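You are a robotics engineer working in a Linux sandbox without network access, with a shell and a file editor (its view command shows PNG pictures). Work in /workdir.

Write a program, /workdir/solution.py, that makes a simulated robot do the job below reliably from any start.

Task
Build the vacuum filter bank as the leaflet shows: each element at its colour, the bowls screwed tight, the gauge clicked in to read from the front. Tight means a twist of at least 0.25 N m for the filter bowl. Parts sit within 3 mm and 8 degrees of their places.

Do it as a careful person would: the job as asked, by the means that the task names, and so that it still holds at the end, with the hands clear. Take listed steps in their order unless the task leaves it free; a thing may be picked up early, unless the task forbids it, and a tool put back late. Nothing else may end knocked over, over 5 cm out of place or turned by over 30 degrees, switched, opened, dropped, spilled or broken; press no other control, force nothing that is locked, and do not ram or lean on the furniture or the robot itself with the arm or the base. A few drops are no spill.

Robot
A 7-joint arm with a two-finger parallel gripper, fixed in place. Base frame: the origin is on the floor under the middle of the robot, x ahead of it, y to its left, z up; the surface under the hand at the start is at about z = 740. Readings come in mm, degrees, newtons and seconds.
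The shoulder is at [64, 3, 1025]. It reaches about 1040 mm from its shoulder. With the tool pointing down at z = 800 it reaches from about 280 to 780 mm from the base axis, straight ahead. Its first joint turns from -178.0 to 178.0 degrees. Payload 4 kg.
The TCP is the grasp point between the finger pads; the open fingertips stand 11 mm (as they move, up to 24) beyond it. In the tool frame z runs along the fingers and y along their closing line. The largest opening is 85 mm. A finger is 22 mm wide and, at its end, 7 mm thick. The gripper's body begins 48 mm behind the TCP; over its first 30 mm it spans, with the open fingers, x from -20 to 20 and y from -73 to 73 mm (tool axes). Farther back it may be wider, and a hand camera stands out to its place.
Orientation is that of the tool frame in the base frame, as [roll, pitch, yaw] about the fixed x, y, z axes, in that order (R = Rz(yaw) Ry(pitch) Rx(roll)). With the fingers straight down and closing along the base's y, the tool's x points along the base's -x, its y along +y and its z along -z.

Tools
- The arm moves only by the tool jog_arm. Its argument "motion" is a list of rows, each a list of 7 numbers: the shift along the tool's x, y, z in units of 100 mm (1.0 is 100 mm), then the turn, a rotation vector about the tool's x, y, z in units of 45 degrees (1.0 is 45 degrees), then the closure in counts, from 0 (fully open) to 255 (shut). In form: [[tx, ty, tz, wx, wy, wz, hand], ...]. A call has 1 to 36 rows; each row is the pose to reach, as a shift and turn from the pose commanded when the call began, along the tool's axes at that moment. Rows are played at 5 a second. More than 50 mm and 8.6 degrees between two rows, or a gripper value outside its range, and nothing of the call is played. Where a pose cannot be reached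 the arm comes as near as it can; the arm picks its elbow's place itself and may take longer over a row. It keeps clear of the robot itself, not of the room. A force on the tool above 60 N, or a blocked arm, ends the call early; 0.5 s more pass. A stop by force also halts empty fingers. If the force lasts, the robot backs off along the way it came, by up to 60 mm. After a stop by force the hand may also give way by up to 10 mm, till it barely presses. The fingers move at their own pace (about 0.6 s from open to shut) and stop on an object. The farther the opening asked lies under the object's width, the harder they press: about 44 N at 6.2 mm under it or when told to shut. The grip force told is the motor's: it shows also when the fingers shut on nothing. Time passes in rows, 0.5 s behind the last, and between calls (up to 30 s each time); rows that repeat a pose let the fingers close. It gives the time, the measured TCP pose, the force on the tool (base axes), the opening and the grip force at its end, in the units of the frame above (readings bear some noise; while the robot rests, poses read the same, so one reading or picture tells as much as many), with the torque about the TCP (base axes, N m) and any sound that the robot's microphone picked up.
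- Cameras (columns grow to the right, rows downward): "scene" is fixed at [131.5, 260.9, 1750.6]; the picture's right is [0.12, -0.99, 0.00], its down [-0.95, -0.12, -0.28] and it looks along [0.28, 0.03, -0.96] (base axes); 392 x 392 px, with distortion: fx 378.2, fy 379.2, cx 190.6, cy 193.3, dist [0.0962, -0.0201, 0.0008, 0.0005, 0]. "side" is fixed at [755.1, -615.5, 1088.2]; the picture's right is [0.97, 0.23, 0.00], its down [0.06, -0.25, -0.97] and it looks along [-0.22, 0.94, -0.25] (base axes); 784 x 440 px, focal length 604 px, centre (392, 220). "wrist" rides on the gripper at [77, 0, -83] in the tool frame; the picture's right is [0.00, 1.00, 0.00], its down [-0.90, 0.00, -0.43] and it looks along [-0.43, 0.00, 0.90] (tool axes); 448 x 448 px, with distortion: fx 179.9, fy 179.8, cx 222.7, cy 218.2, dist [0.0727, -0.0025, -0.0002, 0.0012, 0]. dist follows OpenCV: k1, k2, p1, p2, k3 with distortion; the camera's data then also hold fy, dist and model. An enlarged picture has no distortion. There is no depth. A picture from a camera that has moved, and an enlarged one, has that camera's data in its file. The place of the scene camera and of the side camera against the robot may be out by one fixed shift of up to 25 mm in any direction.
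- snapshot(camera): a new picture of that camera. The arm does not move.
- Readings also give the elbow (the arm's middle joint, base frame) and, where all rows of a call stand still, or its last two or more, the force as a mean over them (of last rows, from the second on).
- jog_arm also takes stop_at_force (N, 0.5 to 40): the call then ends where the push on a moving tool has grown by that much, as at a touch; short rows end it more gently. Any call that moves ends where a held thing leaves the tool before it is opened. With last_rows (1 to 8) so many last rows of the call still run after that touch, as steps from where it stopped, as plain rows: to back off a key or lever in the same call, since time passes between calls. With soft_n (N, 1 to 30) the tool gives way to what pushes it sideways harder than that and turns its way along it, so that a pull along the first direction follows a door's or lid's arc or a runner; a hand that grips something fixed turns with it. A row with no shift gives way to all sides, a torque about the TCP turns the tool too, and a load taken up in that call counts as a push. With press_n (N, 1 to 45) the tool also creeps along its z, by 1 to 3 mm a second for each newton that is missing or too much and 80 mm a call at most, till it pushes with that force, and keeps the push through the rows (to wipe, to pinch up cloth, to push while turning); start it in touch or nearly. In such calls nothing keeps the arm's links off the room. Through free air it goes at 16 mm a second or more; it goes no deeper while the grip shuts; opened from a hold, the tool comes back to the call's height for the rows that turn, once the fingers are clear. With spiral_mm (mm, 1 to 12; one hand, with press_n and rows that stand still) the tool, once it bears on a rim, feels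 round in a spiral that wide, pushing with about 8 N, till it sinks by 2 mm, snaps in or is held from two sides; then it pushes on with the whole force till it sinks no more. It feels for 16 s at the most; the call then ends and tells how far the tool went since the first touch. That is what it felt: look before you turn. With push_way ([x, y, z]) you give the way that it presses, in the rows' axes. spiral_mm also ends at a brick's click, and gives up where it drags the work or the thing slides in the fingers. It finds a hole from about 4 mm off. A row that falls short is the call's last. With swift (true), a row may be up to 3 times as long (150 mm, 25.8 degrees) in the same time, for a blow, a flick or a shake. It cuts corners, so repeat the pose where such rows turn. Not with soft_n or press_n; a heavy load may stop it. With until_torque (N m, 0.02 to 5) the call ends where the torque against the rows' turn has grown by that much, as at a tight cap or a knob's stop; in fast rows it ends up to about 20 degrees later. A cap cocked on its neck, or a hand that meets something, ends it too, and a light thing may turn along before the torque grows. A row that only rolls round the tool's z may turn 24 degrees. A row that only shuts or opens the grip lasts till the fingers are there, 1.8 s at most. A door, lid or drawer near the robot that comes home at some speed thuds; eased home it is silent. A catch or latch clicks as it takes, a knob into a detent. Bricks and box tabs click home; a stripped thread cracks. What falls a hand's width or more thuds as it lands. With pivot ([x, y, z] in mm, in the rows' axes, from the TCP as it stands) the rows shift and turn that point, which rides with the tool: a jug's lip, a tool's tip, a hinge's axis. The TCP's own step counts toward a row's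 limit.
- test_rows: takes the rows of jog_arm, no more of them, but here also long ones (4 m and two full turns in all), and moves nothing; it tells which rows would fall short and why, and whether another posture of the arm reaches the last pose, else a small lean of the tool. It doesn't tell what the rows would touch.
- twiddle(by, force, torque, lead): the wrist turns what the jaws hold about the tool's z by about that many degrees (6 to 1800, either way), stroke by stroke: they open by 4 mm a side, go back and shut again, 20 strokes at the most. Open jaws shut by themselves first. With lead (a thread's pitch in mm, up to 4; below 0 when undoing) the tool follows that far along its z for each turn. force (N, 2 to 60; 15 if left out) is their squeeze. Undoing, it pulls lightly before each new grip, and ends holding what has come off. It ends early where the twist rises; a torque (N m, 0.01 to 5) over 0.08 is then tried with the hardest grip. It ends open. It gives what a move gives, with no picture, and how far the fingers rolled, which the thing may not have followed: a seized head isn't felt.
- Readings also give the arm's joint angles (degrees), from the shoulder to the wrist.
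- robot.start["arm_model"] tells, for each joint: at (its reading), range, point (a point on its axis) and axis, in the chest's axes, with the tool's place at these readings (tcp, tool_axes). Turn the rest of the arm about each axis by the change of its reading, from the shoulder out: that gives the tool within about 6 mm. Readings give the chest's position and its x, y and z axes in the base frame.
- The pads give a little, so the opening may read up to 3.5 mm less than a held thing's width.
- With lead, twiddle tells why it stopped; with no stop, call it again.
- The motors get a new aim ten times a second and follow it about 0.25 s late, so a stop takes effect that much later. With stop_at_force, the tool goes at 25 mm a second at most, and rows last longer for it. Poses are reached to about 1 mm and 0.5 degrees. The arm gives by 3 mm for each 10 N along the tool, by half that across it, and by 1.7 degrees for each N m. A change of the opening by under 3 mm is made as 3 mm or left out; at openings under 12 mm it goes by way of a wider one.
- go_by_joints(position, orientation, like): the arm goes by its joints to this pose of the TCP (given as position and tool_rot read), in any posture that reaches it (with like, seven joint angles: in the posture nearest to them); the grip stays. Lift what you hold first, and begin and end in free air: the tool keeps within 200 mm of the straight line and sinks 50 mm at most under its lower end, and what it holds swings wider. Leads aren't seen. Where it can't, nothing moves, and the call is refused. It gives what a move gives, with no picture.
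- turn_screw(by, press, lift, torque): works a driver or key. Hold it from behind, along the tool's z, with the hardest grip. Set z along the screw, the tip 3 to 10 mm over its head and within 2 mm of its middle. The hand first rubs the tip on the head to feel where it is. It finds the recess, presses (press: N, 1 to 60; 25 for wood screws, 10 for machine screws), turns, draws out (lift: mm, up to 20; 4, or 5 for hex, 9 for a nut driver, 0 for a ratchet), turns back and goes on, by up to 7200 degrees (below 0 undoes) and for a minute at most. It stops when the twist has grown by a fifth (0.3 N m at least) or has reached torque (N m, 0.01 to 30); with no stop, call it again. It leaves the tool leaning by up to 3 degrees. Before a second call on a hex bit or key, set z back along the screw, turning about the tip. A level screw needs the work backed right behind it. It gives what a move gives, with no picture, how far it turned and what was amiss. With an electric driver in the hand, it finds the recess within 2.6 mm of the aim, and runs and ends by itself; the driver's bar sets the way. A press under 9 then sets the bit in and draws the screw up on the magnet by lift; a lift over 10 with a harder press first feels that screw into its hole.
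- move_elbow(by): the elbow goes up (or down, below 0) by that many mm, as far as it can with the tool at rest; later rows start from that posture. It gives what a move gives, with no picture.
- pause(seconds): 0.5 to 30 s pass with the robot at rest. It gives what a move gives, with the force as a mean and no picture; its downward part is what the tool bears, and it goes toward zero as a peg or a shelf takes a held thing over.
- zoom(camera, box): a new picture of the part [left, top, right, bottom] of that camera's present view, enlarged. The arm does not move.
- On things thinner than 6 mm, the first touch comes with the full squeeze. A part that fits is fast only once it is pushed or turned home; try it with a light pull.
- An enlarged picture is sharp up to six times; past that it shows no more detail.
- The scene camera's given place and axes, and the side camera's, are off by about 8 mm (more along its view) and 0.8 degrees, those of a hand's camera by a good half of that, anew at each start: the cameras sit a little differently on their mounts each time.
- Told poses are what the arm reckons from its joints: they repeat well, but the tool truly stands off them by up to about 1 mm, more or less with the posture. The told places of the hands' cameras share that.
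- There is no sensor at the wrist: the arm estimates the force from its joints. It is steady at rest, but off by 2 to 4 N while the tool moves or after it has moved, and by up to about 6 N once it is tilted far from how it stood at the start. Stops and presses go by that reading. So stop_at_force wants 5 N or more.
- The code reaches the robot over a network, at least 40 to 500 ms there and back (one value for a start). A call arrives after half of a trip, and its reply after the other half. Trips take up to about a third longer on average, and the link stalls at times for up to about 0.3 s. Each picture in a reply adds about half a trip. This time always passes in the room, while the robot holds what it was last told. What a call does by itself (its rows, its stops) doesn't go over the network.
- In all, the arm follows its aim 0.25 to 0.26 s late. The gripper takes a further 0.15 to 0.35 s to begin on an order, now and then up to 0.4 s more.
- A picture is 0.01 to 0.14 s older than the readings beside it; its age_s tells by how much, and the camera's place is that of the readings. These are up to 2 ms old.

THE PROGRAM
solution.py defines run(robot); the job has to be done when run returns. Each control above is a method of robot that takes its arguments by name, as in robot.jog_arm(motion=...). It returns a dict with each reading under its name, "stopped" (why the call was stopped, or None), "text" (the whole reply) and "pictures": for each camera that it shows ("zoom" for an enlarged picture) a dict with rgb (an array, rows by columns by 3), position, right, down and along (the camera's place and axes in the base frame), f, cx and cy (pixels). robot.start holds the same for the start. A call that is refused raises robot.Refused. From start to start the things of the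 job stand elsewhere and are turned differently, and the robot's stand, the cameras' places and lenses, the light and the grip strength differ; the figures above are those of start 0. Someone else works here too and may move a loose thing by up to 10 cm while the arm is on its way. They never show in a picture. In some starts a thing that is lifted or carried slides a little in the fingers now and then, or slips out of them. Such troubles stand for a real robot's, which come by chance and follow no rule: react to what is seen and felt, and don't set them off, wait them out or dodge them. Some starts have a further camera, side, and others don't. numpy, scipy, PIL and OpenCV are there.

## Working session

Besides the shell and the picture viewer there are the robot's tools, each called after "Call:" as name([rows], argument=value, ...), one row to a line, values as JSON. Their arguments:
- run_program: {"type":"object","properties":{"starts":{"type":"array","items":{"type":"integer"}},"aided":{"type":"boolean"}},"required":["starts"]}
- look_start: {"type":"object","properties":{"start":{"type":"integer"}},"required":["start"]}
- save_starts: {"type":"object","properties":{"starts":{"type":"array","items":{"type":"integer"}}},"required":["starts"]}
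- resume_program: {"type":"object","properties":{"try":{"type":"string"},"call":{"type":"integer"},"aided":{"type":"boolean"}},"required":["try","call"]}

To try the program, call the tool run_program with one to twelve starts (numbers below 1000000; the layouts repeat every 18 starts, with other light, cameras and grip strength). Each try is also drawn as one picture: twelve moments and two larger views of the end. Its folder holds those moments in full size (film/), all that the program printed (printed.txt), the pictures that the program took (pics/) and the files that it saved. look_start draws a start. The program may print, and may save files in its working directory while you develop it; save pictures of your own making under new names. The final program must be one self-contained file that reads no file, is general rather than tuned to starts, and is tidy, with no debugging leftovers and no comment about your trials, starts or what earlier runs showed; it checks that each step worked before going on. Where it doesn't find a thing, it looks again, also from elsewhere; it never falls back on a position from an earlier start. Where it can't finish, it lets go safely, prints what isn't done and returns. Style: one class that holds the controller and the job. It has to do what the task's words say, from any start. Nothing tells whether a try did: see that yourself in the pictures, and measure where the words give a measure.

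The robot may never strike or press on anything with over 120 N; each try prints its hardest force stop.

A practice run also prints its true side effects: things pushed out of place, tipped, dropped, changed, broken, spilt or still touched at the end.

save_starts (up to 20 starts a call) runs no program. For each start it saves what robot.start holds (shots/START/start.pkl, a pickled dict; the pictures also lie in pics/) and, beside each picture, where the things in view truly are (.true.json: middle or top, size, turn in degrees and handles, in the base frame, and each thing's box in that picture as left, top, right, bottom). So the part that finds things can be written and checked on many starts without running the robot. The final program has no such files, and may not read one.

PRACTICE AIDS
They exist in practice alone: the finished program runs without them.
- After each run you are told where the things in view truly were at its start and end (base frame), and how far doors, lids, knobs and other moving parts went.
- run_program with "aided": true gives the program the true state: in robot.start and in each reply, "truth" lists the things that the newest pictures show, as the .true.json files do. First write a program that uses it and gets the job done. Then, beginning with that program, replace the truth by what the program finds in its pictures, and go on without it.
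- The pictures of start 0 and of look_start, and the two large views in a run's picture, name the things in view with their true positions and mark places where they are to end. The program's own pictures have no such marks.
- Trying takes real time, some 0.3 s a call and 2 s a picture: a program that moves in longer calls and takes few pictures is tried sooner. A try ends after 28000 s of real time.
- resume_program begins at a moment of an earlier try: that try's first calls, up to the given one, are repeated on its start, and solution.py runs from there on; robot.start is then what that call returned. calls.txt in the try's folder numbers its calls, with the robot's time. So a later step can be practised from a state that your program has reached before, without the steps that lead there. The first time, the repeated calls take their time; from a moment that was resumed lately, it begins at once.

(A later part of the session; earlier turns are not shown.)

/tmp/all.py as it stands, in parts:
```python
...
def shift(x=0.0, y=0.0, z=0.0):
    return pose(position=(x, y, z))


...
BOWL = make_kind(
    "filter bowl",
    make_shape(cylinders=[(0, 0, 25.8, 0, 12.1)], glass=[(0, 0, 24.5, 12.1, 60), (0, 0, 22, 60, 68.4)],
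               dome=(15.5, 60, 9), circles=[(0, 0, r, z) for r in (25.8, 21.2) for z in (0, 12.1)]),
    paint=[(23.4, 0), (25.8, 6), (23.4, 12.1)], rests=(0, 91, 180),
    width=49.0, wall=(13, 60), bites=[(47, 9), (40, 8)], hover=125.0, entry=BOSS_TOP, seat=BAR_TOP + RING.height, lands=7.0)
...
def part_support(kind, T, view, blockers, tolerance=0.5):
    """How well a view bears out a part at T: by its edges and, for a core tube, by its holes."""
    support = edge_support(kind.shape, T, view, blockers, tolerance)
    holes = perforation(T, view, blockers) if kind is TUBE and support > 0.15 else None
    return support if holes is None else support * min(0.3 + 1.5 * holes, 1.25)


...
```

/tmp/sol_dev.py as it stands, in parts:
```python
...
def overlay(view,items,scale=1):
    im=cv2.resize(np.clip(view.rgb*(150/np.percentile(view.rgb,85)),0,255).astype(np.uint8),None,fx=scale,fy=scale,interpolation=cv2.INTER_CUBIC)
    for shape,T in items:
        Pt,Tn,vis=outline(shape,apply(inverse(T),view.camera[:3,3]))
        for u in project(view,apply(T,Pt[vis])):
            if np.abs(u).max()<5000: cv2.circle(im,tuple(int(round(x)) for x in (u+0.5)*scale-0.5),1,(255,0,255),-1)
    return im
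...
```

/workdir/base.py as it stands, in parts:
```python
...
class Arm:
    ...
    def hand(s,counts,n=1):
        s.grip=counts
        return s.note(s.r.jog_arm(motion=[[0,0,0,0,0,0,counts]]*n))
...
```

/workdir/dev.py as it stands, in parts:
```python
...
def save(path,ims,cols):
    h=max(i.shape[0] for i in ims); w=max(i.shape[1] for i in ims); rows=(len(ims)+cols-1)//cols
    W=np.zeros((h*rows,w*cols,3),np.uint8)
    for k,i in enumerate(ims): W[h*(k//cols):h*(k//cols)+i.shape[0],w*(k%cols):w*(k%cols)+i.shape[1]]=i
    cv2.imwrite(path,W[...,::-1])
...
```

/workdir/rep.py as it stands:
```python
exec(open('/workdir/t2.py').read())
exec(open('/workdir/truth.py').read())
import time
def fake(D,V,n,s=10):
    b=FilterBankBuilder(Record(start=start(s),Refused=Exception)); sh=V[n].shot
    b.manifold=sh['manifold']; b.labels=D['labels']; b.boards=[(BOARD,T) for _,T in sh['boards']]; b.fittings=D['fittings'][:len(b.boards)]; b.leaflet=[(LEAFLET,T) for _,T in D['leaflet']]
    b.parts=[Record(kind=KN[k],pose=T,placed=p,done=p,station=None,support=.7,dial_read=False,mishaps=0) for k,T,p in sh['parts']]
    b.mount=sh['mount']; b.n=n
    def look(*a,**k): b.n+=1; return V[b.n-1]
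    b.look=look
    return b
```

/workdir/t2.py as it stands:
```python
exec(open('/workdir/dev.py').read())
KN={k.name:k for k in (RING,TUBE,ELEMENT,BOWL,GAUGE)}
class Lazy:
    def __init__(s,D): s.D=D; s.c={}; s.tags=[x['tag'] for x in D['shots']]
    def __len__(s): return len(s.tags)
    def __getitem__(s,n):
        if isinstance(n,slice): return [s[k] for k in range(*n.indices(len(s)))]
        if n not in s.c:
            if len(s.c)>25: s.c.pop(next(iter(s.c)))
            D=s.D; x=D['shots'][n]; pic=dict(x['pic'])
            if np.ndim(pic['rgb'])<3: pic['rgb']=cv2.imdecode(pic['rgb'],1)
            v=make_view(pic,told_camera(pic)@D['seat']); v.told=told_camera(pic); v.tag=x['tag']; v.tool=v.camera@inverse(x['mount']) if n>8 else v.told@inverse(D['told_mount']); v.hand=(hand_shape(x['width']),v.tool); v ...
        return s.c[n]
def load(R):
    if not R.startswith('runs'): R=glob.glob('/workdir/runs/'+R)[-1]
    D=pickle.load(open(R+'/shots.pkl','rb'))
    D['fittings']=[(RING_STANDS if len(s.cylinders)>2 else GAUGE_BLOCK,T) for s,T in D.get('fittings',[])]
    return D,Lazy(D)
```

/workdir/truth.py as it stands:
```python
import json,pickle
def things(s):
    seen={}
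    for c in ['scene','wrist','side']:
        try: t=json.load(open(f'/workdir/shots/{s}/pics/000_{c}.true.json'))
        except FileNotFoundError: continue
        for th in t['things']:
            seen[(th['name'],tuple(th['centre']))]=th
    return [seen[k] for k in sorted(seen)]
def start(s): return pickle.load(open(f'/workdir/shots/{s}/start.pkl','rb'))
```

Call:
run_program(starts=[49,65,66,69,74,75,76,77,78,79,80,81])

```text
start 49: the program ran to its end; ended at 1412 s after 518 calls; force stops 0; side effects: none; picture: runs/049_start49/film.png
truly, at the start (base frame, mm): filter manifold middle [485.0, 427.0, 770.0], turned -47.0 degrees; seal ring middle [125.0, 627.0, 760.0], turned 135.0 degrees; core tube middle [146.0, 537.0, 773.0], turned -110.0 degrees; white filter element middle [342.0, 622.0, 769.0], turned -122.0 degrees; seal ring middle [185.0, 567.0, 760.0], turned 135.0 degrees; core tube middle [219.0, 609.0, 773.0], turned -111.0 degrees; yellow filter element middle [206.0, 749.0, 769.0], turned 52.0 degrees; seal ring middle [245.0, 507.0, 760.0], turned 135.0 degrees; core tube middle [303.0, 356.0, 765.0], turned -17.0 degrees; green filter element middle [289.0, 670.0, 769.0], turned 135.0 degrees; filter bowl middle [637.0, 261.0, 782.0], turned 137.0 degrees; filter bowl middle [698.0, 203.0, 782.0], turned 137.0 degrees; filter bowl middle [760.0, 144.0, 782.0], turned 137.0 degrees; vacuum gauge middle [649.0, 153.0, 765.0], turned -146.0 degrees
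truly, at the end (base frame, mm): filter manifold middle [454.0, 465.0, 773.0], turned -47.0 degrees; seal ring middle [386.0, 539.0, 778.0], turned -69.0 degrees; core tube middle [439.0, 482.0, 813.0], turned 99.0 degrees; white filter element middle [387.0, 538.0, 811.0], turned 110.0 degrees; seal ring middle [438.0, 483.0, 776.0], turned 152.0 degrees; core tube middle [386.0, 538.0, 815.0], turned 123.0 degrees; yellow filter element middle [439.0, 481.0, 809.0], turned -48.0 degrees; seal ring middle [491.0, 426.0, 774.0], turned -93.0 degrees; core tube middle [492.0, 426.0, 812.0], turned 99.0 degrees; green filter element middle [492.0, 425.0, 808.0], turned -121.0 degrees; filter bowl middle [491.0, 426.0, 811.0], turned -82.0 degrees; filter bowl middle [386.0, 538.0, 815.0], turned 45.0 degrees; filter bowl middle [439.0, 482.0, 813.0], turned 40.0 degrees; vacuum gauge middle [534.0, 380.0, 791.0], turned -47.0 degrees; parts board middle [233.0, 616.0, 750.0], turned -45.0 degrees; leaflet middle [684.0, 596.0, 873.0], turned -49.0 degrees
UNDONE [] 0 troubles 3 cpu 153 MB 164

start 65: the program ran to its end; ended at 1335 s after 481 calls; force stops 0; side effects: none; picture: runs/049_start65/film.png
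truly, at the start (base frame, mm): filter manifold middle [479.0, -3.0, 770.0], turned -89.0 degrees; seal ring middle [382.0, 405.0, 760.0], turned 90.0 degrees; core tube middle [290.0, 297.0, 765.0], turned -68.0 degrees; white filter element middle [533.0, 265.0, 769.0], turned -103.0 degrees; seal ring middle [382.0, 320.0, 760.0], turned 90.0 degrees; core tube middle [483.0, 351.0, 773.0], turned -33.0 degrees; yellow filter element middle [536.0, 374.0, 769.0], turned -161.0 degrees; seal ring middle [382.0, 235.0, 760.0], turned 90.0 degrees; core tube middle [483.0, 259.0, 773.0], turned -172.0 degrees; green filter element middle [528.0, 320.0, 769.0], turned 90.0 degrees; filter bowl middle [494.0, -214.0, 782.0], turned 91.0 degrees; filter bowl middle [495.0, -299.0, 782.0], turned 91.0 degrees; filter bowl middle [496.0, -384.0, 782.0], turned 91.0 degrees; vacuum gauge middle [390.0, -301.0, 768.0], turned -89.0 degrees; parts board middle [448.0, 320.0, 750.0], turned -90.0 degrees; leaflet middle [770.0, 37.0, 873.0], turned -93.0 degrees
truly, at the end (base frame, mm): filter manifold middle [476.0, -3.0, 770.0], turned -88.0 degrees; seal ring middle [473.0, 98.0, 772.0], turned -132.0 degrees; core tube middle [477.0, -56.0, 810.0], turned 29.0 degrees; white filter element middle [473.0, 98.0, 806.0], turned 117.0 degrees; seal ring middle [476.0, 21.0, 772.0], turned -105.0 degrees; core tube middle [473.0, 98.0, 810.0], turned -180.0 degrees; yellow filter element middle [475.0, 20.0, 806.0], turned -7.0 degrees; seal ring middle [477.0, -56.0, 772.0], turned -132.0 degrees; core tube middle [476.0, 21.0, 810.0], turned 39.0 degrees; green filter element middle [478.0, -56.0, 806.0], turned -179.0 degrees; filter bowl middle [478.0, -56.0,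 809.0], turned -114.0 degrees; filter bowl middle [473.0, 98.0, 809.0], turned 9.0 degrees; filter bowl middle [475.0, 21.0, 809.0], turned -5.0 degrees; vacuum gauge middle [424.0, -270.0, 765.0], turned -16.0 degrees; parts board middle [440.0, -300.0, 751.0], turned -89.0 degrees
UNDONE [('vacuum gauge', 3)] 1 troubles 10 cpu 185 MB 156

start 66: the program ran to its end; ended at 1213 s after 515 calls; force stops 0; side effects: none; picture: runs/049_start66/film.png
truly, at the start (base frame, mm): filter manifold middle [421.0, 290.0, 770.0], turned -38.0 degrees; seal ring middle [90.0, 521.0, 760.0], turned 135.0 degrees; core tube middle [413.0, 706.0, 765.0], turned 149.0 degrees; white filter element middle [281.0, 516.0, 769.0], turned 69.0 degrees; seal ring middle [150.0, 461.0, 760.0], turned 135.0 degrees; core tube middle [224.0, 486.0, 773.0], turned 131.0 degrees; yellow filter element middle [158.0, 640.0, 769.0], turned 160.0 degrees; seal ring middle [210.0, 401.0, 760.0], turned 135.0 degrees; core tube middle [425.0, 496.0, 765.0], turned -120.0 degrees; green filter element middle [253.0, 564.0, 769.0], turned 135.0 degrees; filter bowl middle [614.0, 168.0, 782.0], turned 135.0 degrees; filter bowl middle [674.0, 108.0, 782.0], turned 135.0 degrees; filter bowl middle [734.0, 48.0, 782.0], turned 135.0 degrees; vacuum gauge middle [600.0, 34.0, 768.0], turned -45.0 degrees; parts board middle [197.0, 508.0, 750.0], turned -45.0 degrees
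truly, at the end (base frame, mm): filter manifold middle [421.0, 290.0, 770.0], turned -38.0 degrees; seal ring middle [341.0, 351.0, 772.0], turned 53.0 degrees; core tube middle [463.0, 257.0, 810.0], turned 4.0 degrees; white filter element middle [341.0, 353.0, 806.0], turned -115.0 degrees; seal ring middle [403.0, 305.0, 772.0], turned -79.0 degrees; core tube middle [402.0, 304.0, 810.0], turned -26.0 degrees; yellow filter element middle [402.0, 304.0, 806.0], turned -5.0 degrees; seal ring middle [462.0, 257.0, 772.0], turned -101.0 degrees; core tube middle [341.0, 352.0, 810.0], turned 127.0 degrees; green filter element middle [462.0, 257.0, 806.0], turned -112.0 degrees; filter bowl middle [463.0, 257.0, 809.0], turned -90.0 degrees; filter bowl middle [341.0, 352.0, 809.0], turned 61.0 degrees; filter bowl middle [402.0, 304.0, 809.0], turned 44.0 degrees; vacuum gauge middle [512.0, 218.0, 791.0], turned -39.0 degrees; parts board middle [635.0, 69.0, 751.0], turned -45.0 degrees
UNDONE [] 0 troubles 1 cpu 148 MB 153

start 69: the program ran to its end; ended at 1158 s after 475 calls; force stops 0; side effects: none; picture: runs/049_start69/film.png
truly, at the start (base frame, mm): filter manifold middle [390.0, 341.0, 770.0], turned -39.0 degrees; seal ring middle [54.0, 556.0, 760.0], turned 135.0 degrees; core tube middle [175.0, 680.0, 773.0], turned -55.0 degrees; white filter element middle [278.0, 540.0, 769.0], turned 135.0 degrees; seal ring middle [115.0, 496.0, 760.0], turned 135.0 degrees; core tube middle [201.0, 523.0, 773.0], turned -64.0 degrees; yellow filter element middle [29.0, 661.0, 761.0], turned -150.0 degrees; seal ring middle [175.0, 436.0, 760.0], turned 135.0 degrees; core tube middle [319.0, 274.0, 765.0], turned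 -174.0 degrees; green filter element middle [218.0, 600.0, 769.0], turned 135.0 degrees; filter bowl middle [578.0, 204.0, 782.0], turned 135.0 degrees; filter bowl middle [639.0, 144.0, 782.0], turned 135.0 degrees; filter bowl middle [715.0, 84.0, 773.0], turned 71.0 degrees; vacuum gauge middle [564.0, 69.0, 768.0], turned -45.0 degrees; parts board middle [161.0, 543.0, 750.0], turned -45.0 degrees
truly, at the end (base frame, mm): filter manifold middle [390.0, 341.0, 770.0], turned -39.0 degrees; seal ring middle [311.0, 404.0, 772.0], turned 52.0 degrees; core tube middle [312.0, 405.0, 810.0], turned 177.0 degrees; white filter element middle [312.0, 405.0, 806.0], turned 23.0 degrees; seal ring middle [371.0, 356.0, 772.0], turned -101.0 degrees; core tube middle [372.0, 356.0, 810.0], turned 137.0 degrees; yellow filter element middle [373.0, 356.0, 806.0], turned 36.0 degrees; seal ring middle [431.0, 308.0, 772.0], turned 143.0 degrees; core tube middle [432.0, 308.0, 810.0], turned -47.0 degrees; green filter element middle [432.0, 309.0, 806.0], turned -129.0 degrees; filter bowl middle [311.0, 405.0, 809.0], turned 59.0 degrees; filter bowl middle [371.0, 356.0, 809.0], turned 36.0 degrees; filter bowl middle [431.0, 308.0, 809.0], turned -102.0 degrees; vacuum gauge middle [480.0, 269.0, 791.0], turned -40.0 degrees; parts board middle [600.0, 105.0, 751.0], turned -45.0 degrees; leaflet middle [651.0, 534.0, 873.0], turned -42.0 degrees
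UNDONE [] 0 troubles 4 cpu 164 MB 151

start 74: the program ran to its end; ended at 1186 s after 472 calls; force stops 0; side effects: none; picture: runs/049_start74/film.png
truly, at the start (base frame, mm): filter manifold middle [373.0, 312.0, 770.0], turned -51.0 degrees; seal ring middle [54.0, 556.0, 760.0], turned 135.0 degrees; core tube middle [37.0, 503.0, 773.0], turned 36.0 degrees; white filter element middle [257.0, 548.0, 769.0], turned 78.0 degrees; seal ring middle [115.0, 496.0, 760.0], turned 135.0 degrees; core tube middle [146.0, 561.0, 773.0], turned -121.0 degrees; yellow filter element middle [134.0, 678.0, 769.0], turned 144.0 degrees; seal ring middle [175.0, 436.0, 760.0], turned 135.0 degrees; core tube middle [248.0, 298.0, 765.0], turned 51.0 degrees; green filter element middle [218.0, 600.0, 769.0], turned 135.0 degrees; filter bowl middle [590.0, 211.0, 782.0], turned 132.0 degrees; filter bowl middle [641.0, 140.0, 773.0], turned -85.0 degrees; filter bowl middle [703.0, 84.0, 782.0], turned 132.0 degrees; vacuum gauge middle [582.0, 103.0, 762.0], turned -4.0 degrees; parts board middle [605.0, 111.0, 751.0], turned -48.0 degrees
truly, at the end (base frame, mm): filter manifold middle [372.0, 311.0, 770.0], turned -51.0 degrees; seal ring middle [308.0, 390.0, 772.0], turned -76.0 degrees; core tube middle [406.0, 271.0, 810.0], turned 120.0 degrees; white filter element middle [308.0, 389.0, 806.0], turned -62.0 degrees; seal ring middle [356.0, 330.0, 772.0], turned -50.0 degrees; core tube middle [308.0, 390.0, 810.0], turned 84.0 degrees; yellow filter element middle [357.0, 329.0, 806.0], turned -27.0 degrees; seal ring middle [405.0, 270.0, 772.0], turned -108.0 degrees; core tube middle [357.0, 330.0, 810.0], turned -90.0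 degrees; green filter element middle [407.0, 271.0, 806.0], turned -141.0 degrees; filter bowl middle [308.0, 389.0, 809.0], turned 28.0 degrees; filter bowl middle [406.0, 270.0, 809.0], turned 62.0 degrees; filter bowl middle [357.0, 330.0, 809.0], turned 40.0 degrees; vacuum gauge middle [446.0, 221.0, 791.0], turned -51.0 degrees; parts board middle [605.0, 111.0, 751.0], turned -48.0 degrees
UNDONE [] 0 troubles 0 cpu 127 MB 154

start 75: the program ran to its end; ended at 1432 s after 580 calls; force stops 0; side effects: none; picture: runs/049_start75/film.png
truly, at the start (base frame, mm): filter manifold middle [514.0, 305.0, 770.0], turned -47.0 degrees; seal ring middle [196.0, 556.0, 760.0], turned 135.0 degrees; core tube middle [98.0, 601.0, 765.0], turned 133.0 degrees; white filter element middle [419.0, 540.0, 769.0], turned 135.0 degrees; seal ring middle [256.0, 496.0, 760.0], turned 135.0 degrees; core tube middle [349.0, 515.0, 773.0], turned -108.0 degrees; yellow filter element middle [302.0, 637.0, 769.0], turned -5.0 degrees; seal ring middle [316.0, 436.0, 760.0], turned 135.0 degrees; core tube middle [499.0, 538.0, 765.0], turned -57.0 degrees; green filter element middle [359.0, 600.0, 769.0], turned 135.0 degrees; filter bowl middle [715.0, 198.0, 773.0], turned -22.0 degrees; filter bowl middle [759.0, 132.0, 782.0], turned 137.0 degrees; filter bowl middle [821.0, 74.0, 782.0], turned 137.0 degrees; vacuum gauge middle [700.0, 85.0, 765.0], turned -31.0 degrees; parts board middle [303.0, 543.0, 750.0], turned -45.0 degrees
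truly, at the end (base frame, mm): filter manifold middle [514.0, 305.0, 770.0], turned -47.0 degrees; seal ring middle [445.0, 379.0, 772.0], turned 69.0 degrees; core tube middle [550.0, 266.0, 810.0], turned -46.0 degrees; white filter element middle [445.0, 380.0, 806.0], turned 8.0 degrees; seal ring middle [498.0, 323.0, 772.0], turned 56.0 degrees; core tube middle [498.0, 323.0, 810.0], turned 84.0 degrees; yellow filter element middle [498.0, 322.0, 806.0], turned -173.0 degrees; seal ring middle [550.0, 266.0, 772.0], turned -93.0 degrees; core tube middle [446.0, 379.0, 810.0], turned -166.0 degrees; green filter element middle [551.0, 266.0, 806.0], turned -133.0 degrees; filter bowl middle [550.0, 266.0, 809.0], turned 1.0 degrees; filter bowl middle [498.0, 322.0, 809.0], turned 69.0 degrees; filter bowl middle [445.0, 379.0, 809.0], turned 31.0 degrees; vacuum gauge middle [592.0, 219.0, 791.0], turned -48.0 degrees; parts board middle [722.0, 92.0, 751.0], turned -43.0 degrees
UNDONE [] 0 troubles 3 cpu 206 MB 165

start 76: the program ran to its end; ended at 1449 s after 531 calls; force stops 0; side effects: none; picture: runs/049_start76/film.png
truly, at the start (base frame, mm): filter manifold middle [423.0, 355.0, 770.0], turned -41.0 degrees; seal ring middle [90.0, 592.0, 760.0], turned 135.0 degrees; core tube middle [258.0, 727.0, 747.0], turned 135.0 degrees; white filter element middle [346.0, 546.0, 769.0], turned -121.0 degrees; seal ring middle [150.0, 532.0, 760.0], turned 135.0 degrees; core tube middle [201.0, 622.0, 773.0], turned -126.0 degrees; yellow filter element middle [150.0, 737.0, 765.0], turned 112.0 degrees; seal ring middle [210.0, 472.0, 760.0], turned 135.0 degrees; core tube middle [391.0, 607.0, 765.0], turned -41.0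 degrees; green filter element middle [274.0, 610.0, 769.0], turned -38.0 degrees; filter bowl middle [606.0, 234.0, 773.0], turned -124.0 degrees; filter bowl middle [678.0, 174.0, 782.0], turned 145.0 degrees; filter bowl middle [747.0, 125.0, 782.0], turned 145.0 degrees; vacuum gauge middle [622.0, 123.0, 765.0], turned -79.0 degrees; parts board middle [197.0, 578.0, 750.0], turned -45.0 degrees
truly, at the end (base frame, mm): 
UNDONE [] 0 troubles 2 cpu 192 MB 158

start 77: the program ran to its end; ended at 1326 s after 524 calls; force stops 0; side effects: none; picture: runs/049_start77/film.png
truly, at the start (base frame, mm): filter manifold middle [415.0, 341.0, 770.0], turned -50.0 degrees; seal ring middle [90.0, 592.0, 760.0], turned 135.0 degrees; core tube middle [6.0, 534.0, 765.0], turned -105.0 degrees; white filter element middle [302.0, 576.0, 769.0], turned 56.0 degrees; seal ring middle [150.0, 532.0, 760.0], turned 135.0 degrees; core tube middle [214.0, 590.0, 773.0], turned 102.0 degrees; yellow filter element middle [223.0, 816.0, 761.0], turned -172.0 degrees; seal ring middle [210.0, 472.0, 760.0], turned 135.0 degrees; core tube middle [187.0, 381.0, 765.0], turned 45.0 degrees; green filter element middle [253.0, 635.0, 769.0], turned 135.0 degrees; filter bowl middle [643.0, 239.0, 773.0], turned 154.0 degrees; filter bowl middle [689.0, 166.0, 782.0], turned 137.0 degrees; filter bowl middle [752.0, 109.0, 782.0], turned 137.0 degrees; vacuum gauge middle [587.0, 123.0, 768.0], turned 50.0 degrees; parts board middle [197.0, 578.0, 750.0], turned -45.0 degrees
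truly, at the end (base frame, mm): filter manifold middle [414.0, 341.0, 770.0], turned -50.0 degrees; seal ring middle [349.0, 418.0, 772.0], turned 83.0 degrees; core tube middle [448.0, 301.0, 810.0], turned -34.0 degrees; white filter element middle [348.0, 418.0, 806.0], turned -80.0 degrees; seal ring middle [399.0, 360.0, 772.0], turned -93.0 degrees; core tube middle [348.0, 418.0, 810.0], turned -42.0 degrees; yellow filter element middle [400.0, 360.0, 806.0], turned 105.0 degrees; seal ring middle [448.0, 300.0, 772.0], turned -132.0 degrees; core tube middle [399.0, 359.0, 810.0], turned -98.0 degrees; green filter element middle [448.0, 301.0, 806.0], turned -135.0 degrees; filter bowl middle [449.0, 300.0, 809.0], turned -161.0 degrees; filter bowl middle [349.0, 418.0, 809.0], turned 62.0 degrees; filter bowl middle [399.0, 359.0, 809.0], turned 33.0 degrees; vacuum gauge middle [489.0, 252.0, 791.0], turned -49.0 degrees; parts board middle [652.0, 126.0, 751.0], turned -43.0 degrees
UNDONE [] 0 troubles 1 cpu 205 MB 158

start 78: the program ran to its end; ended at 1186 s after 464 calls; force stops 0; side effects: none; picture: runs/049_start78/film.png
truly, at the start (base frame, mm): filter manifold middle [488.0, 280.0, 770.0], turned -56.0 degrees; seal ring middle [161.0, 521.0, 760.0], turned 135.0 degrees; core tube middle [90.0, 566.0, 765.0], turned 23.0 degrees; white filter element middle [393.0, 489.0, 769.0], turned -154.0 degrees; seal ring middle [221.0, 461.0, 760.0], turned 135.0 degrees; core tube middle [296.0, 515.0, 773.0], turned -49.0 degrees; yellow filter element middle [291.0, 725.0, 761.0], turned 41.0 degrees; seal ring middle [281.0, 401.0, 760.0], turned 135.0 degrees; core tube middle [524.0, 404.0, 765.0], turned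 52.0 degrees; green filter element middle [324.0, 564.0, 769.0], turned 135.0 degrees; filter bowl middle [672.0, 153.0, 782.0], turned 139.0 degrees; filter bowl middle [736.0, 97.0, 782.0], turned 139.0 degrees; filter bowl middle [800.0, 41.0, 782.0], turned 139.0 degrees; vacuum gauge middle [669.0, 48.0, 765.0], turned -143.0 degrees; parts board middle [267.0, 508.0, 750.0], turned -45.0 degrees; leaflet middle [730.0, 515.0, 873.0], turned -55.0 degrees
truly, at the end (base frame, mm): filter manifold middle [487.0, 280.0, 770.0], turned -55.0 degrees; seal ring middle [429.0, 363.0, 772.0], turned 78.0 degrees; core tube middle [517.0, 237.0, 810.0], turned 93.0 degrees; white filter element middle [429.0, 363.0, 806.0], turned 88.0 degrees; seal ring middle [474.0, 300.0, 772.0], turned 51.0 degrees; core tube middle [430.0, 363.0, 810.0], turned 175.0 degrees; yellow filter element middle [474.0, 300.0, 806.0], turned -159.0 degrees; seal ring middle [517.0, 237.0, 772.0], turned -103.0 degrees; core tube middle [474.0, 300.0, 810.0], turned -69.0 degrees; green filter element middle [518.0, 237.0, 806.0], turned -130.0 degrees; filter bowl middle [517.0, 237.0, 809.0], turned -74.0 degrees; filter bowl middle [473.0, 300.0, 809.0], turned 30.0 degrees; filter bowl middle [430.0, 363.0, 809.0], turned 10.0 degrees; vacuum gauge middle [553.0, 185.0, 791.0], turned -54.0 degrees; parts board middle [700.0, 56.0, 751.0], turned -41.0 degrees
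UNDONE [] 0 troubles 1 cpu 134 MB 152

start 79: the program ran to its end; ended at 1171 s after 470 calls; force stops 0; side effects: none; picture: runs/049_start79/film.png
truly, at the start (base frame, mm): filter manifold middle [501.0, 298.0, 770.0], turned -48.0 degrees; seal ring middle [161.0, 521.0, 760.0], turned 135.0 degrees; core tube middle [158.0, 623.0, 747.0], turned -127.0 degrees; white filter element middle [384.0, 504.0, 769.0], turned 135.0 degrees; seal ring middle [221.0, 461.0, 760.0], turned 135.0 degrees; core tube middle [257.0, 544.0, 773.0], turned -113.0 degrees; yellow filter element middle [295.0, 617.0, 769.0], turned -83.0 degrees; seal ring middle [281.0, 401.0, 760.0], turned 135.0 degrees; core tube middle [179.0, 393.0, 765.0], turned 65.0 degrees; green filter element middle [324.0, 564.0, 769.0], turned 135.0 degrees; filter bowl middle [679.0, 173.0, 782.0], turned 138.0 degrees; filter bowl middle [742.0, 115.0, 782.0], turned 138.0 degrees; filter bowl middle [805.0, 58.0, 782.0], turned 138.0 degrees; vacuum gauge middle [708.0, 65.0, 768.0], turned -42.0 degrees; parts board middle [267.0, 508.0, 750.0], turned -45.0 degrees
truly, at the end (base frame, mm): 
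UNDONE [] 0 troubles 0 cpu 152 MB 151

start 80: the program ran to its end; ended at 1373 s after 514 calls; force stops 0; side effects: none; picture: runs/049_start80/film.png
truly, at the start (base frame, mm): filter manifold middle [479.0, 17.0, 770.0], turned -90.0 degrees; seal ring middle [382.0, 405.0, 760.0], turned 90.0 degrees; core tube middle [450.0, 489.0, 765.0], turned 178.0 degrees; white filter element middle [528.0, 235.0, 769.0], turned 90.0 degrees; seal ring middle [382.0, 320.0, 760.0], turned 90.0 degrees; core tube middle [478.0, 301.0, 773.0], turned -178.0 degrees; yellow filter element middle [533.0, 432.0, 769.0], turned 5.0 degrees; seal ring middle [382.0, 235.0, 760.0], turned 90.0 degrees; core tube middle [630.0, 185.0, 765.0], turned 113.0 degrees; green filter element middle [528.0, 320.0, 769.0], turned 90.0 degrees; filter bowl middle [472.0, -198.0, 773.0], turned 123.0 degrees; filter bowl middle [493.0, -302.0, 782.0], turned 97.0 degrees; filter bowl middle [503.0, -387.0, 782.0], turned 97.0 degrees; vacuum gauge middle [389.0, -314.0, 768.0], turned -83.0 degrees; parts board middle [448.0, 320.0, 750.0], turned -90.0 degrees
truly, at the end (base frame, mm): filter manifold middle [479.0, 17.0, 770.0], turned -90.0 degrees; seal ring middle [478.0, 117.0, 772.0], turned 0.0 degrees; core tube middle [479.0, -36.0, 810.0], turned -30.0 degrees; white filter element middle [480.0, 117.0, 806.0], turned -37.0 degrees; seal ring middle [478.0, 40.0, 772.0], turned -150.0 degrees; core tube middle [479.0, 118.0, 810.0], turned 57.0 degrees; yellow filter element middle [479.0, 41.0, 806.0], turned -176.0 degrees; seal ring middle [478.0, -36.0, 772.0], turned -164.0 degrees; core tube middle [479.0, 41.0, 810.0], turned -52.0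 degrees; green filter element middle [478.0, -35.0, 806.0], turned 180.0 degrees; filter bowl middle [479.0, -36.0, 809.0], turned -172.0 degrees; filter bowl middle [479.0, 118.0, 809.0], turned 35.0 degrees; filter bowl middle [479.0, 41.0, 809.0], turned -13.0 degrees; vacuum gauge middle [479.0, -99.0, 791.0], turned -89.0 degrees; parts board middle [439.0, -309.0, 751.0], turned -83.0 degrees; leaflet middle [780.0, -48.0, 873.0], turned -93.0 degrees
UNDONE [] 0 troubles 2 cpu 185 MB 155

start 81: the program ran to its end; ended at 1283 s after 475 calls; force stops 0; side effects: none; picture: runs/049_start81/film.png
truly, at the start (base frame, mm): filter manifold middle [411.0, -196.0, 770.0], turned 90.0 degrees; seal ring middle [338.0, 204.0, 760.0], turned 88.0 degrees; core tube middle [235.0, 137.0, 765.0], turned -72.0 degrees; white filter element middle [485.0, 55.0, 769.0], turned 129.0 degrees; seal ring middle [335.0, 119.0, 760.0], turned 88.0 degrees; core tube middle [414.0, 159.0, 773.0], turned -111.0 degrees; yellow filter element middle [483.0, 239.0, 769.0], turned -75.0 degrees; seal ring middle [332.0, 34.0, 760.0], turned 88.0 degrees; core tube middle [555.0, -72.0, 765.0], turned 12.0 degrees; green filter element middle [481.0, 114.0, 769.0], turned 88.0 degrees; filter bowl middle [453.0, -415.0, 782.0], turned 90.0 degrees; filter bowl middle [453.0, -500.0, 782.0], turned 90.0 degrees; filter bowl middle [435.0, -586.0, 773.0], turned -29.0 degrees; vacuum gauge middle [348.0, -500.0, 768.0], turned -90.0 degrees; leaflet middle [723.0, -181.0, 873.0], turned -80.0 degrees; parts board middle [401.0, 117.0, 750.0], turned -92.0 degrees
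truly, at the end (base frame, mm): filter manifold middle [410.0, -196.0, 770.0], turned 91.0 degrees; seal ring middle [412.0, -298.0, 772.0], turned -154.0 degrees; core tube middle [409.0, -144.0, 810.0], turned 72.0 degrees; white filter element middle [411.0, -298.0, 806.0], turned -166.0 degrees; seal ring middle [411.0, -221.0, 772.0], turned 178.0 degrees; core tube middle [411.0, -298.0, 810.0], turned -51.0 degrees; yellow filter element middle [410.0, -221.0, 806.0], turned 92.0 degrees; seal ring middle [410.0, -143.0, 772.0], turned 19.0 degrees; core tube middle [410.0, -221.0, 810.0], turned -136.0 degrees; green filter element middle [408.0, -144.0, 806.0], turned -66.0 degrees; filter bowl middle [410.0, -220.0, 809.0], turned -41.0 degrees; filter bowl middle [411.0, -297.0, 809.0], turned -144.0 degrees; filter bowl middle [410.0, -143.0, 809.0], turned 119.0 degrees; vacuum gauge middle [409.0, -80.0, 791.0], turned 90.0 degrees; parts board middle [400.0, 117.0, 750.0], turned -92.0 degrees; leaflet middle [723.0, -181.0, 873.0], turned -80.0 degrees
UNDONE [] 0 troubles 0 cpu 142 MB 153
```

```bash
cd /workdir; grep -H "TROUBLE" runs/049_*/log.txt | sed 's/runs.049_//; s/.log.txt//' | cut -c1-170; echo; grep -n "track" runs/049_start49/log.txt | awk -F'[][]' '{split($4,a,","); if (a[1]^2+a[2]^2+a[3]^2>2) print}' | cut -c1-150
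```

```text
start49:[ 811 c311 #101] !! TROUBLE in install : the filter bowl does not go in 
start49:[ 817 c314 #102] !! TROUBLE in install : the filter bowl is not seen in the hand 
start49:[ 914 c353 #113] !! TROUBLE in install : the manifold is not where it was 
start65:[ 348 c118 #47] !! TROUBLE in install : the seal ring has left the hand 
start65:[ 659 c250 #82] !! TROUBLE in install : the filter element has left the hand 
start65:[1166 c425 #104] !! TROUBLE in install : the vacuum gauge has left the hand 
start65:[1188 c433 #107] !! TROUBLE in install : no way to take the vacuum gauge 
start65:[1209 c440 #110] !! TROUBLE in install : no way to take the vacuum gauge 
start65:[1236 c449 #113] !! TROUBLE in install : no way to take the vacuum gauge 
start65:[1257 c456 #116] !! TROUBLE in install : no way to take the vacuum gauge 
start65:[1277 c463 #119] !! TROUBLE in install : no way to take the vacuum gauge 
start65:[1306 c472 #122] !! TROUBLE in install : no way to take the vacuum gauge 
start65:[1325 c479 #125] !! TROUBLE in install : no way to take the vacuum gauge 
start66:[ 574 c242 #84] !! TROUBLE in install : the filter element has left the hand 
start69:[ 634 c260 #83] !! TROUBLE in install : the filter bowl is not seen in the hand 
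start69:[ 636 c262 #84] !! TROUBLE in install : the filter bowl is not seen in the hand 
start69:[ 957 c384 #101] !! TROUBLE in install : the filter bowl is not seen in the hand 
start69:[ 960 c387 #102] !! TROUBLE in install : the filter bowl is not seen in the hand 
start75:[ 379 c156 #58] !! TROUBLE in install : the core tube has left the hand 
start75:[ 413 c170 #63] !! TROUBLE in install : the core tube has left the hand 
start75:[1149 c460 #131] !! TROUBLE in install : the filter bowl is not where it was 
start76:[ 110 c39 #17] !! TROUBLE in examine : a move ended early (stopped in row 10: the arm was blocked (arm near the robot's body); the commanded pose is now the measu
start76:[1192 c436 #121] !! TROUBLE in install : the filter bowl is not where it was 
start77:[1027 c401 #118] !! TROUBLE in install : the filter bowl is not where it was 
start78:[1060 c409 #100] !! TROUBLE in install : the jaws did not shut on the vacuum gauge 
start80:[ 535 c199 #70] !! TROUBLE in install : the core tube has left the hand 
start80:[1103 c412 #112] !! TROUBLE in install : the filter bowl is not where it was 

172:[ 935 c357 #115] track 0.87 [-0.1, -0.4, -1.8] [-0.0, 0.0, 0.0]
194:[1075 c403 #119] track 0.84 [-1.5, 1.0, -0.7] [0.0, 0.0, -0.5]
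215:[1213 c449 #122] track 0.92 [-0.9, 1.3, 2.3] [-0.0, 0.0, -0.3]
234:[1370 c495 #125] track 0.87 [-2.7, 0.7, -2.7] [0.0, 0.0, -0.1]
242:[1395 c507 #128] track 0.92 [-0.3, 0.9, 1.5] [0.0, 0.0, -0.3]
248:[1400 c511 #130] track 0.93 [-0.7, -0.1, 1.8] [0.0, 0.0, 0.1]
255:[1409 c517 #133] track 0.89 [0.5, -0.6, -2.8] [0.0, 0.0, -0.2]
```

View /workdir/runs/049_start49/film.png

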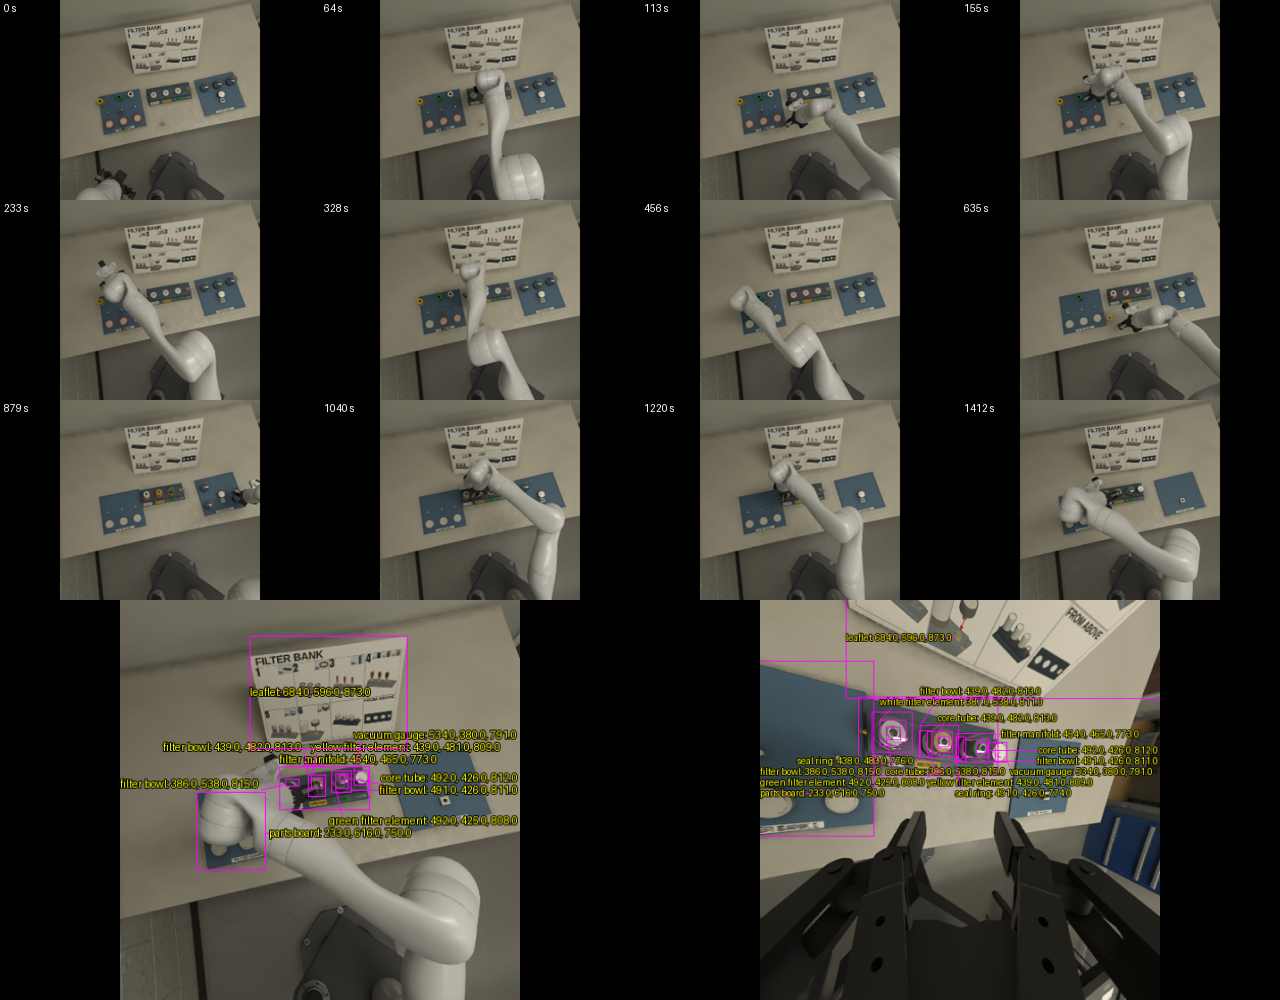

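```bash
cd /workdir && ./lg 049_start49 720 945 230
```

```text
[ 722 c287 #96] hold 0.53 foot moved [-1.41, 0.05, 2.71] y 0.1 swing [-0.0, 0.6, 0.0] w 32.4 27.4
[ 722 c287 #96] track 0.88 [-0.1, 0.3, -0.0] [0.0, 0.0, 0.1]
[ 722 c287 #96] measure core tube 2 True 0.76 [-0.0, 0.2, -1.0] [0.1, -0.3, 0.0]
[ 734 c290 #96] lower filter element calls 3 at [0.1, 0.5, 1.2]
[ 738 c293 #97] track 0.81 [0.0, -0.3, -0.2] [0.0, -0.0, -0.0]
[ 738 c293 #97] measure filter element 2 True 0.7 [-0.2, 0.2, 0.7] [-0.0, -1.4, 0.0]
[ 738 c293 #97] == install filter bowl 0
[ 738 c293 #97] grip filter bowl at [699. 203. 748.] stance [18, 670, 807, 0, 0, -7] lean 0 w 49.0 True 0.1s
[ 745 c295 #98] confirm 0.53 [0.1, 0.3, -0.0]
[ 754 c299 #99] ref moved 0.47 [0.1, -0.67, 0.05] w 48.9 27.8
[ 763 c302 #100] hold 0.41 foot moved [-0.07, -0.07, 9.24] y -0.0 swing [0.0, -0.0, 0.0] w 48.3 27.7
[ 763 c302 #100] track 0.93 [-0.2, 0.3, 0.4] [0.0, 0.0, -0.0]
[ 765 c304 #101] hold 0.42 foot moved [-0.0, -0.02, -0.05] y -0.02 swing [0.0, -0.0, 0.0] w 48.3 27.3
[ 765 c304 #101] track 0.92 [0.2, -0.0, -0.1] [0.0, 0.0, 0.0]
[ 774 c307 #101]    ! [416.7, 500.0, 856.7] F [-0.8, -0.3, -0.8] w 48.3 stopped in row 5: TOUCH
[ 791 c308 #101]    ! [414.8, 500.1, 856.3] F [0.8, -4.6, 4.8] w 48.3 the tool went since the first touch: [-1.8, 0.1, -0.3]
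[ 794 c310 #101]    ! [414.9, 500.2, 856.2] F [-0.2, -4.7, 2.0] w 48.3 stopped in row 5: TOUCH
[ 811 c311 #101]    ! [412.7, 498.7, 856.0] F [2.0, 1.1, 2.4] w 48.3 the tool went since the first touch: [-2.2, -1.4, -0.3]
[ 811 c311 #101] lower filter bowl calls 7 at [-1.0, 3.8, -12.3]
[ 811 c311 #101] !! TROUBLE in install : the filter bowl does not go in 
[ 815 c312 #101] == install filter bowl 0
[ 817 c313 #101]    ! [414.7, 499.5, 930.8] F [-0.2, -0.3, -1.9] w 48.3 heard: thud
[ 817 c314 #102] !! TROUBLE in install : the filter bowl is not seen in the hand 
[ 820 c315 #102] == install filter bowl 0
[ 820 c315 #102] set_down filter bowl
[ 824 c317 #103] hold 0.48 foot moved [-15.12, 0.37, 7.04] y 0.22 swing [-0.2, -14.5, -0.0] w 48.3 27.8
[ 838 c322 #103] forget filter bowl
[ 844 c326 #105] examine filter bowl [553. 181. 782.] -> ([552.2, 181.1, 782.2], 'tilt', 0.0, 0.63, None, False, False)
[ 844 c326 #105] survey begins {} [553.09748789 180.82306284 740.        ]
[ 844 c326 #105] survey: boards [(True, array([232., 615.])), (False, array([661., 163.]))] lacking [0, 0, 0, 0, 0]
[ 844 c326 #105] grip filter bowl at [760. 145. 748.] stance [12, 712, 807, 0, -15, -1] lean 15 w 49.0 False 0.1s
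[ 851 c328 #106] confirm 0.52 [0.2, 0.0, -0.0]
[ 861 c332 #107] ref moved 0.43 [0.56, -0.45, 0.2] w 48.9 27.8
[ 864 c333 #107] set_down filter bowl
[ 868 c335 #108] hold 0.53 foot moved [-0.0, 0.03, -0.17] y 0.08 swing [-0.0, 0.0, -0.0] w 48.9 27.9
[ 877 c338 #108]    ! [684.2, 59.8, 807.7] F [-0.9, -1.0, 0.5] w 48.9 stopped in row 12: TOUCH
[ 882 c340 #108] forget filter bowl
[ 888 c344 #110] examine filter bowl [687.  60. 782.] -> ([687.2, 60.2, 782.2], 'tilt', 0.0, 0.63, None, False, False)
[ 888 c344 #110] grip filter bowl at [687.  60. 748.] stance [5, 630, 807, 0, 0, 0] lean 0 w 49.0 True 0.1s
[ 895 c346 #111] confirm 0.58 [0.3, -0.1, -0.0]
[ 905 c350 #112] ref moved 0.49 [0.18, 0.75, 0.05] w 48.9 28.2
[ 914 c353 #113] hold 0.45 foot moved [-0.0, -0.04, 0.13] y 0.03 swing [0.0, 0.0, 0.0] w 48.9 27.9
[ 914 c353 #113] !! TROUBLE in install : the manifold is not where it was 
[ 914 c353 #113] == install filter bowl 1
[ 935 c357 #115] track 0.87 [-0.1, -0.4, -1.8] [-0.0, 0.0, 0.0]
[ 940 c359 #116] hold 0.45 foot moved [-0.0, 0.04, 0.3] y 0.07 swing [-0.0, -0.0, -0.0] w 48.9 28.2
[ 940 c359 #116] track 0.85 [0.8, 0.3, 0.5] [0.0, 0.0, -0.2]
```

```bash
cd /workdir && cat show.py; python3 show.py 049_start49 3 99 100 101 102 103 113; sed -n '305,316p' runs/049_start49/calls.txt
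```

```text
# show.py RUN cols n n n...   overlays what was known at the next shot
exec(open('/workdir/t2.py').read())
D,V=load(sys.argv[1]); ims=[]
for a in sys.argv[3:]:
    n=int(a.rstrip('r')); v=V[n]; s=V[min(n+1,len(V)-1)].shot; items=[]
    if not a.endswith('r'):
        items=[(KN[k].shape,T) for k,T,_ in s['parts']]+D.get('leaflet',[])
        if s['manifold'] is not None: items.append((MANIFOLD,s['manifold']))
    im=overlay(v,items,1); cv2.putText(im,'%d %s'%(n,v.tag),(4,16),0,0.55,(255,255,0),2); ims.append(im)
save('/workdir/v/a.png',ims,int(sys.argv[2]))
305 767.6 s jog_arm
306 771.8 s jog_arm
307 773.6 s jog_arm
308 791.0 s jog_arm
309 792.4 s jog_arm
310 794.1 s jog_arm
311 811.3 s jog_arm
312 814.6 s jog_arm
313 816.9 s jog_arm
314 817.2 s zoom
315 819.6 s jog_arm
316 824.0 s jog_arm
```

View /workdir/v/a.png

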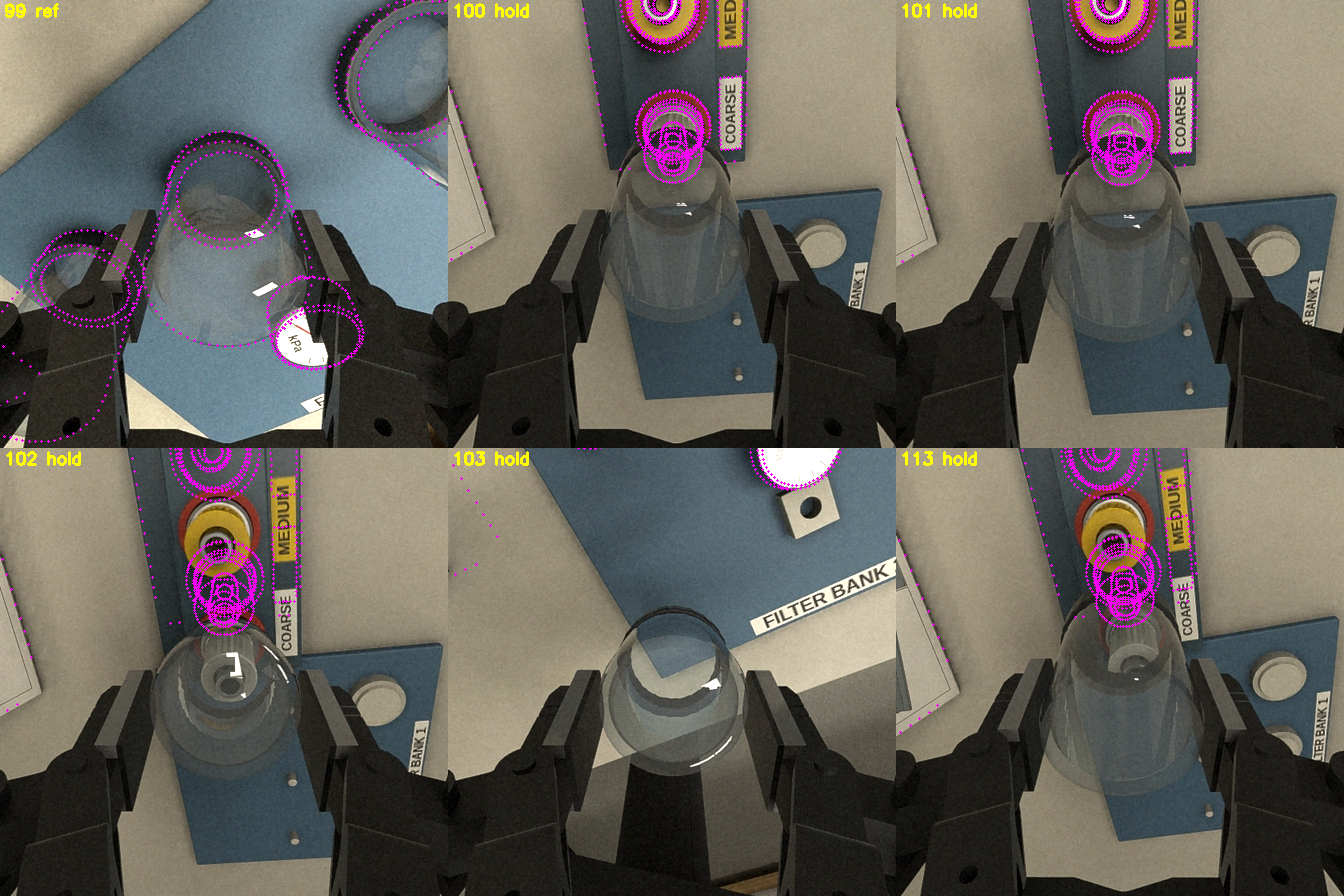

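```bash
cd /workdir && cat > /tmp/t7.py <<'EOF'
exec(open('/workdir/rep.py').read())
D,V=load('049_start49'); ims=[]
for n in (100,101):
    v=V[n]; N=v.shot['hold'][1]; print(n,N[:3,3].round(1),V[99].shot['hold'][1][:3,3].round(1))
    view=Record(**{**vars(v),"camera":v.shot['mount'],"hand":(v.hand[0],np.eye(4))})
    print([(d,round(part_support(BOWL,shift(z=d)@N,view,[view.hand],.35),2)) for d in range(-10,12,1)])
    ims.append(overlay(view,[(BOWL.shape,N)],2)[200:760,200:700])
save('/workdir/v/a.png',ims,2)
EOF
python3 /tmp/t7.py; grep -h "lower filter bowl" runs/04[59]_*/log.txt | awk '{print $NF}' | sort -n | uniq -c | head -40
```

```text
100 [-0.6  0.1 69. ] [-0.6  0.2 59.7]
[(-10, 0.22), (-9, 0.22), (-8, 0.23), (-7, 0.24), (-6, 0.25), (-5, 0.24), (-4, 0.24), (-3, 0.28), (-2, 0.32), (-1, 0.35), (0, 0.44), (1, 0.33), (2, 0.24), (3, 0.2), (4, 0.21), (5, 0.23), (6, 0.28), (7, 0.27), (8, 0.28), (9, 0.26), (10, 0.25), (11, 0.26)]
101 [-0.6  0.1 68.9] [-0.6  0.2 59.7]
[(-10, 0.21), (-9, 0.22), (-8, 0.24), (-7, 0.24), (-6, 0.24), (-5, 0.23), (-4, 0.24), (-3, 0.28), (-2, 0.31), (-1, 0.34), (0, 0.42), (1, 0.32), (2, 0.24), (3, 0.22), (4, 0.22), (5, 0.23), (6, 0.28), (7, 0.27), (8, 0.28), (9, 0.28), (10, 0.27), (11, 0.26)]
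      1 -12.3]
      1 -6.9]
      1 -6.8]
      1 -6.7]
      1 -6.6]
      1 -6.3]
      1 -6.1]
      1 -6.0]
      1 -5.9]
      1 -5.8]
      2 -5.7]
      2 -5.6]
      5 -5.5]
      5 -5.4]
      5 -5.3]
      9 -5.2]
      6 -5.1]
      5 -5.0]
      4 -4.9]
      2 -4.8]
      3 -4.7]
      2 -4.5]
      1 -4.3]
```

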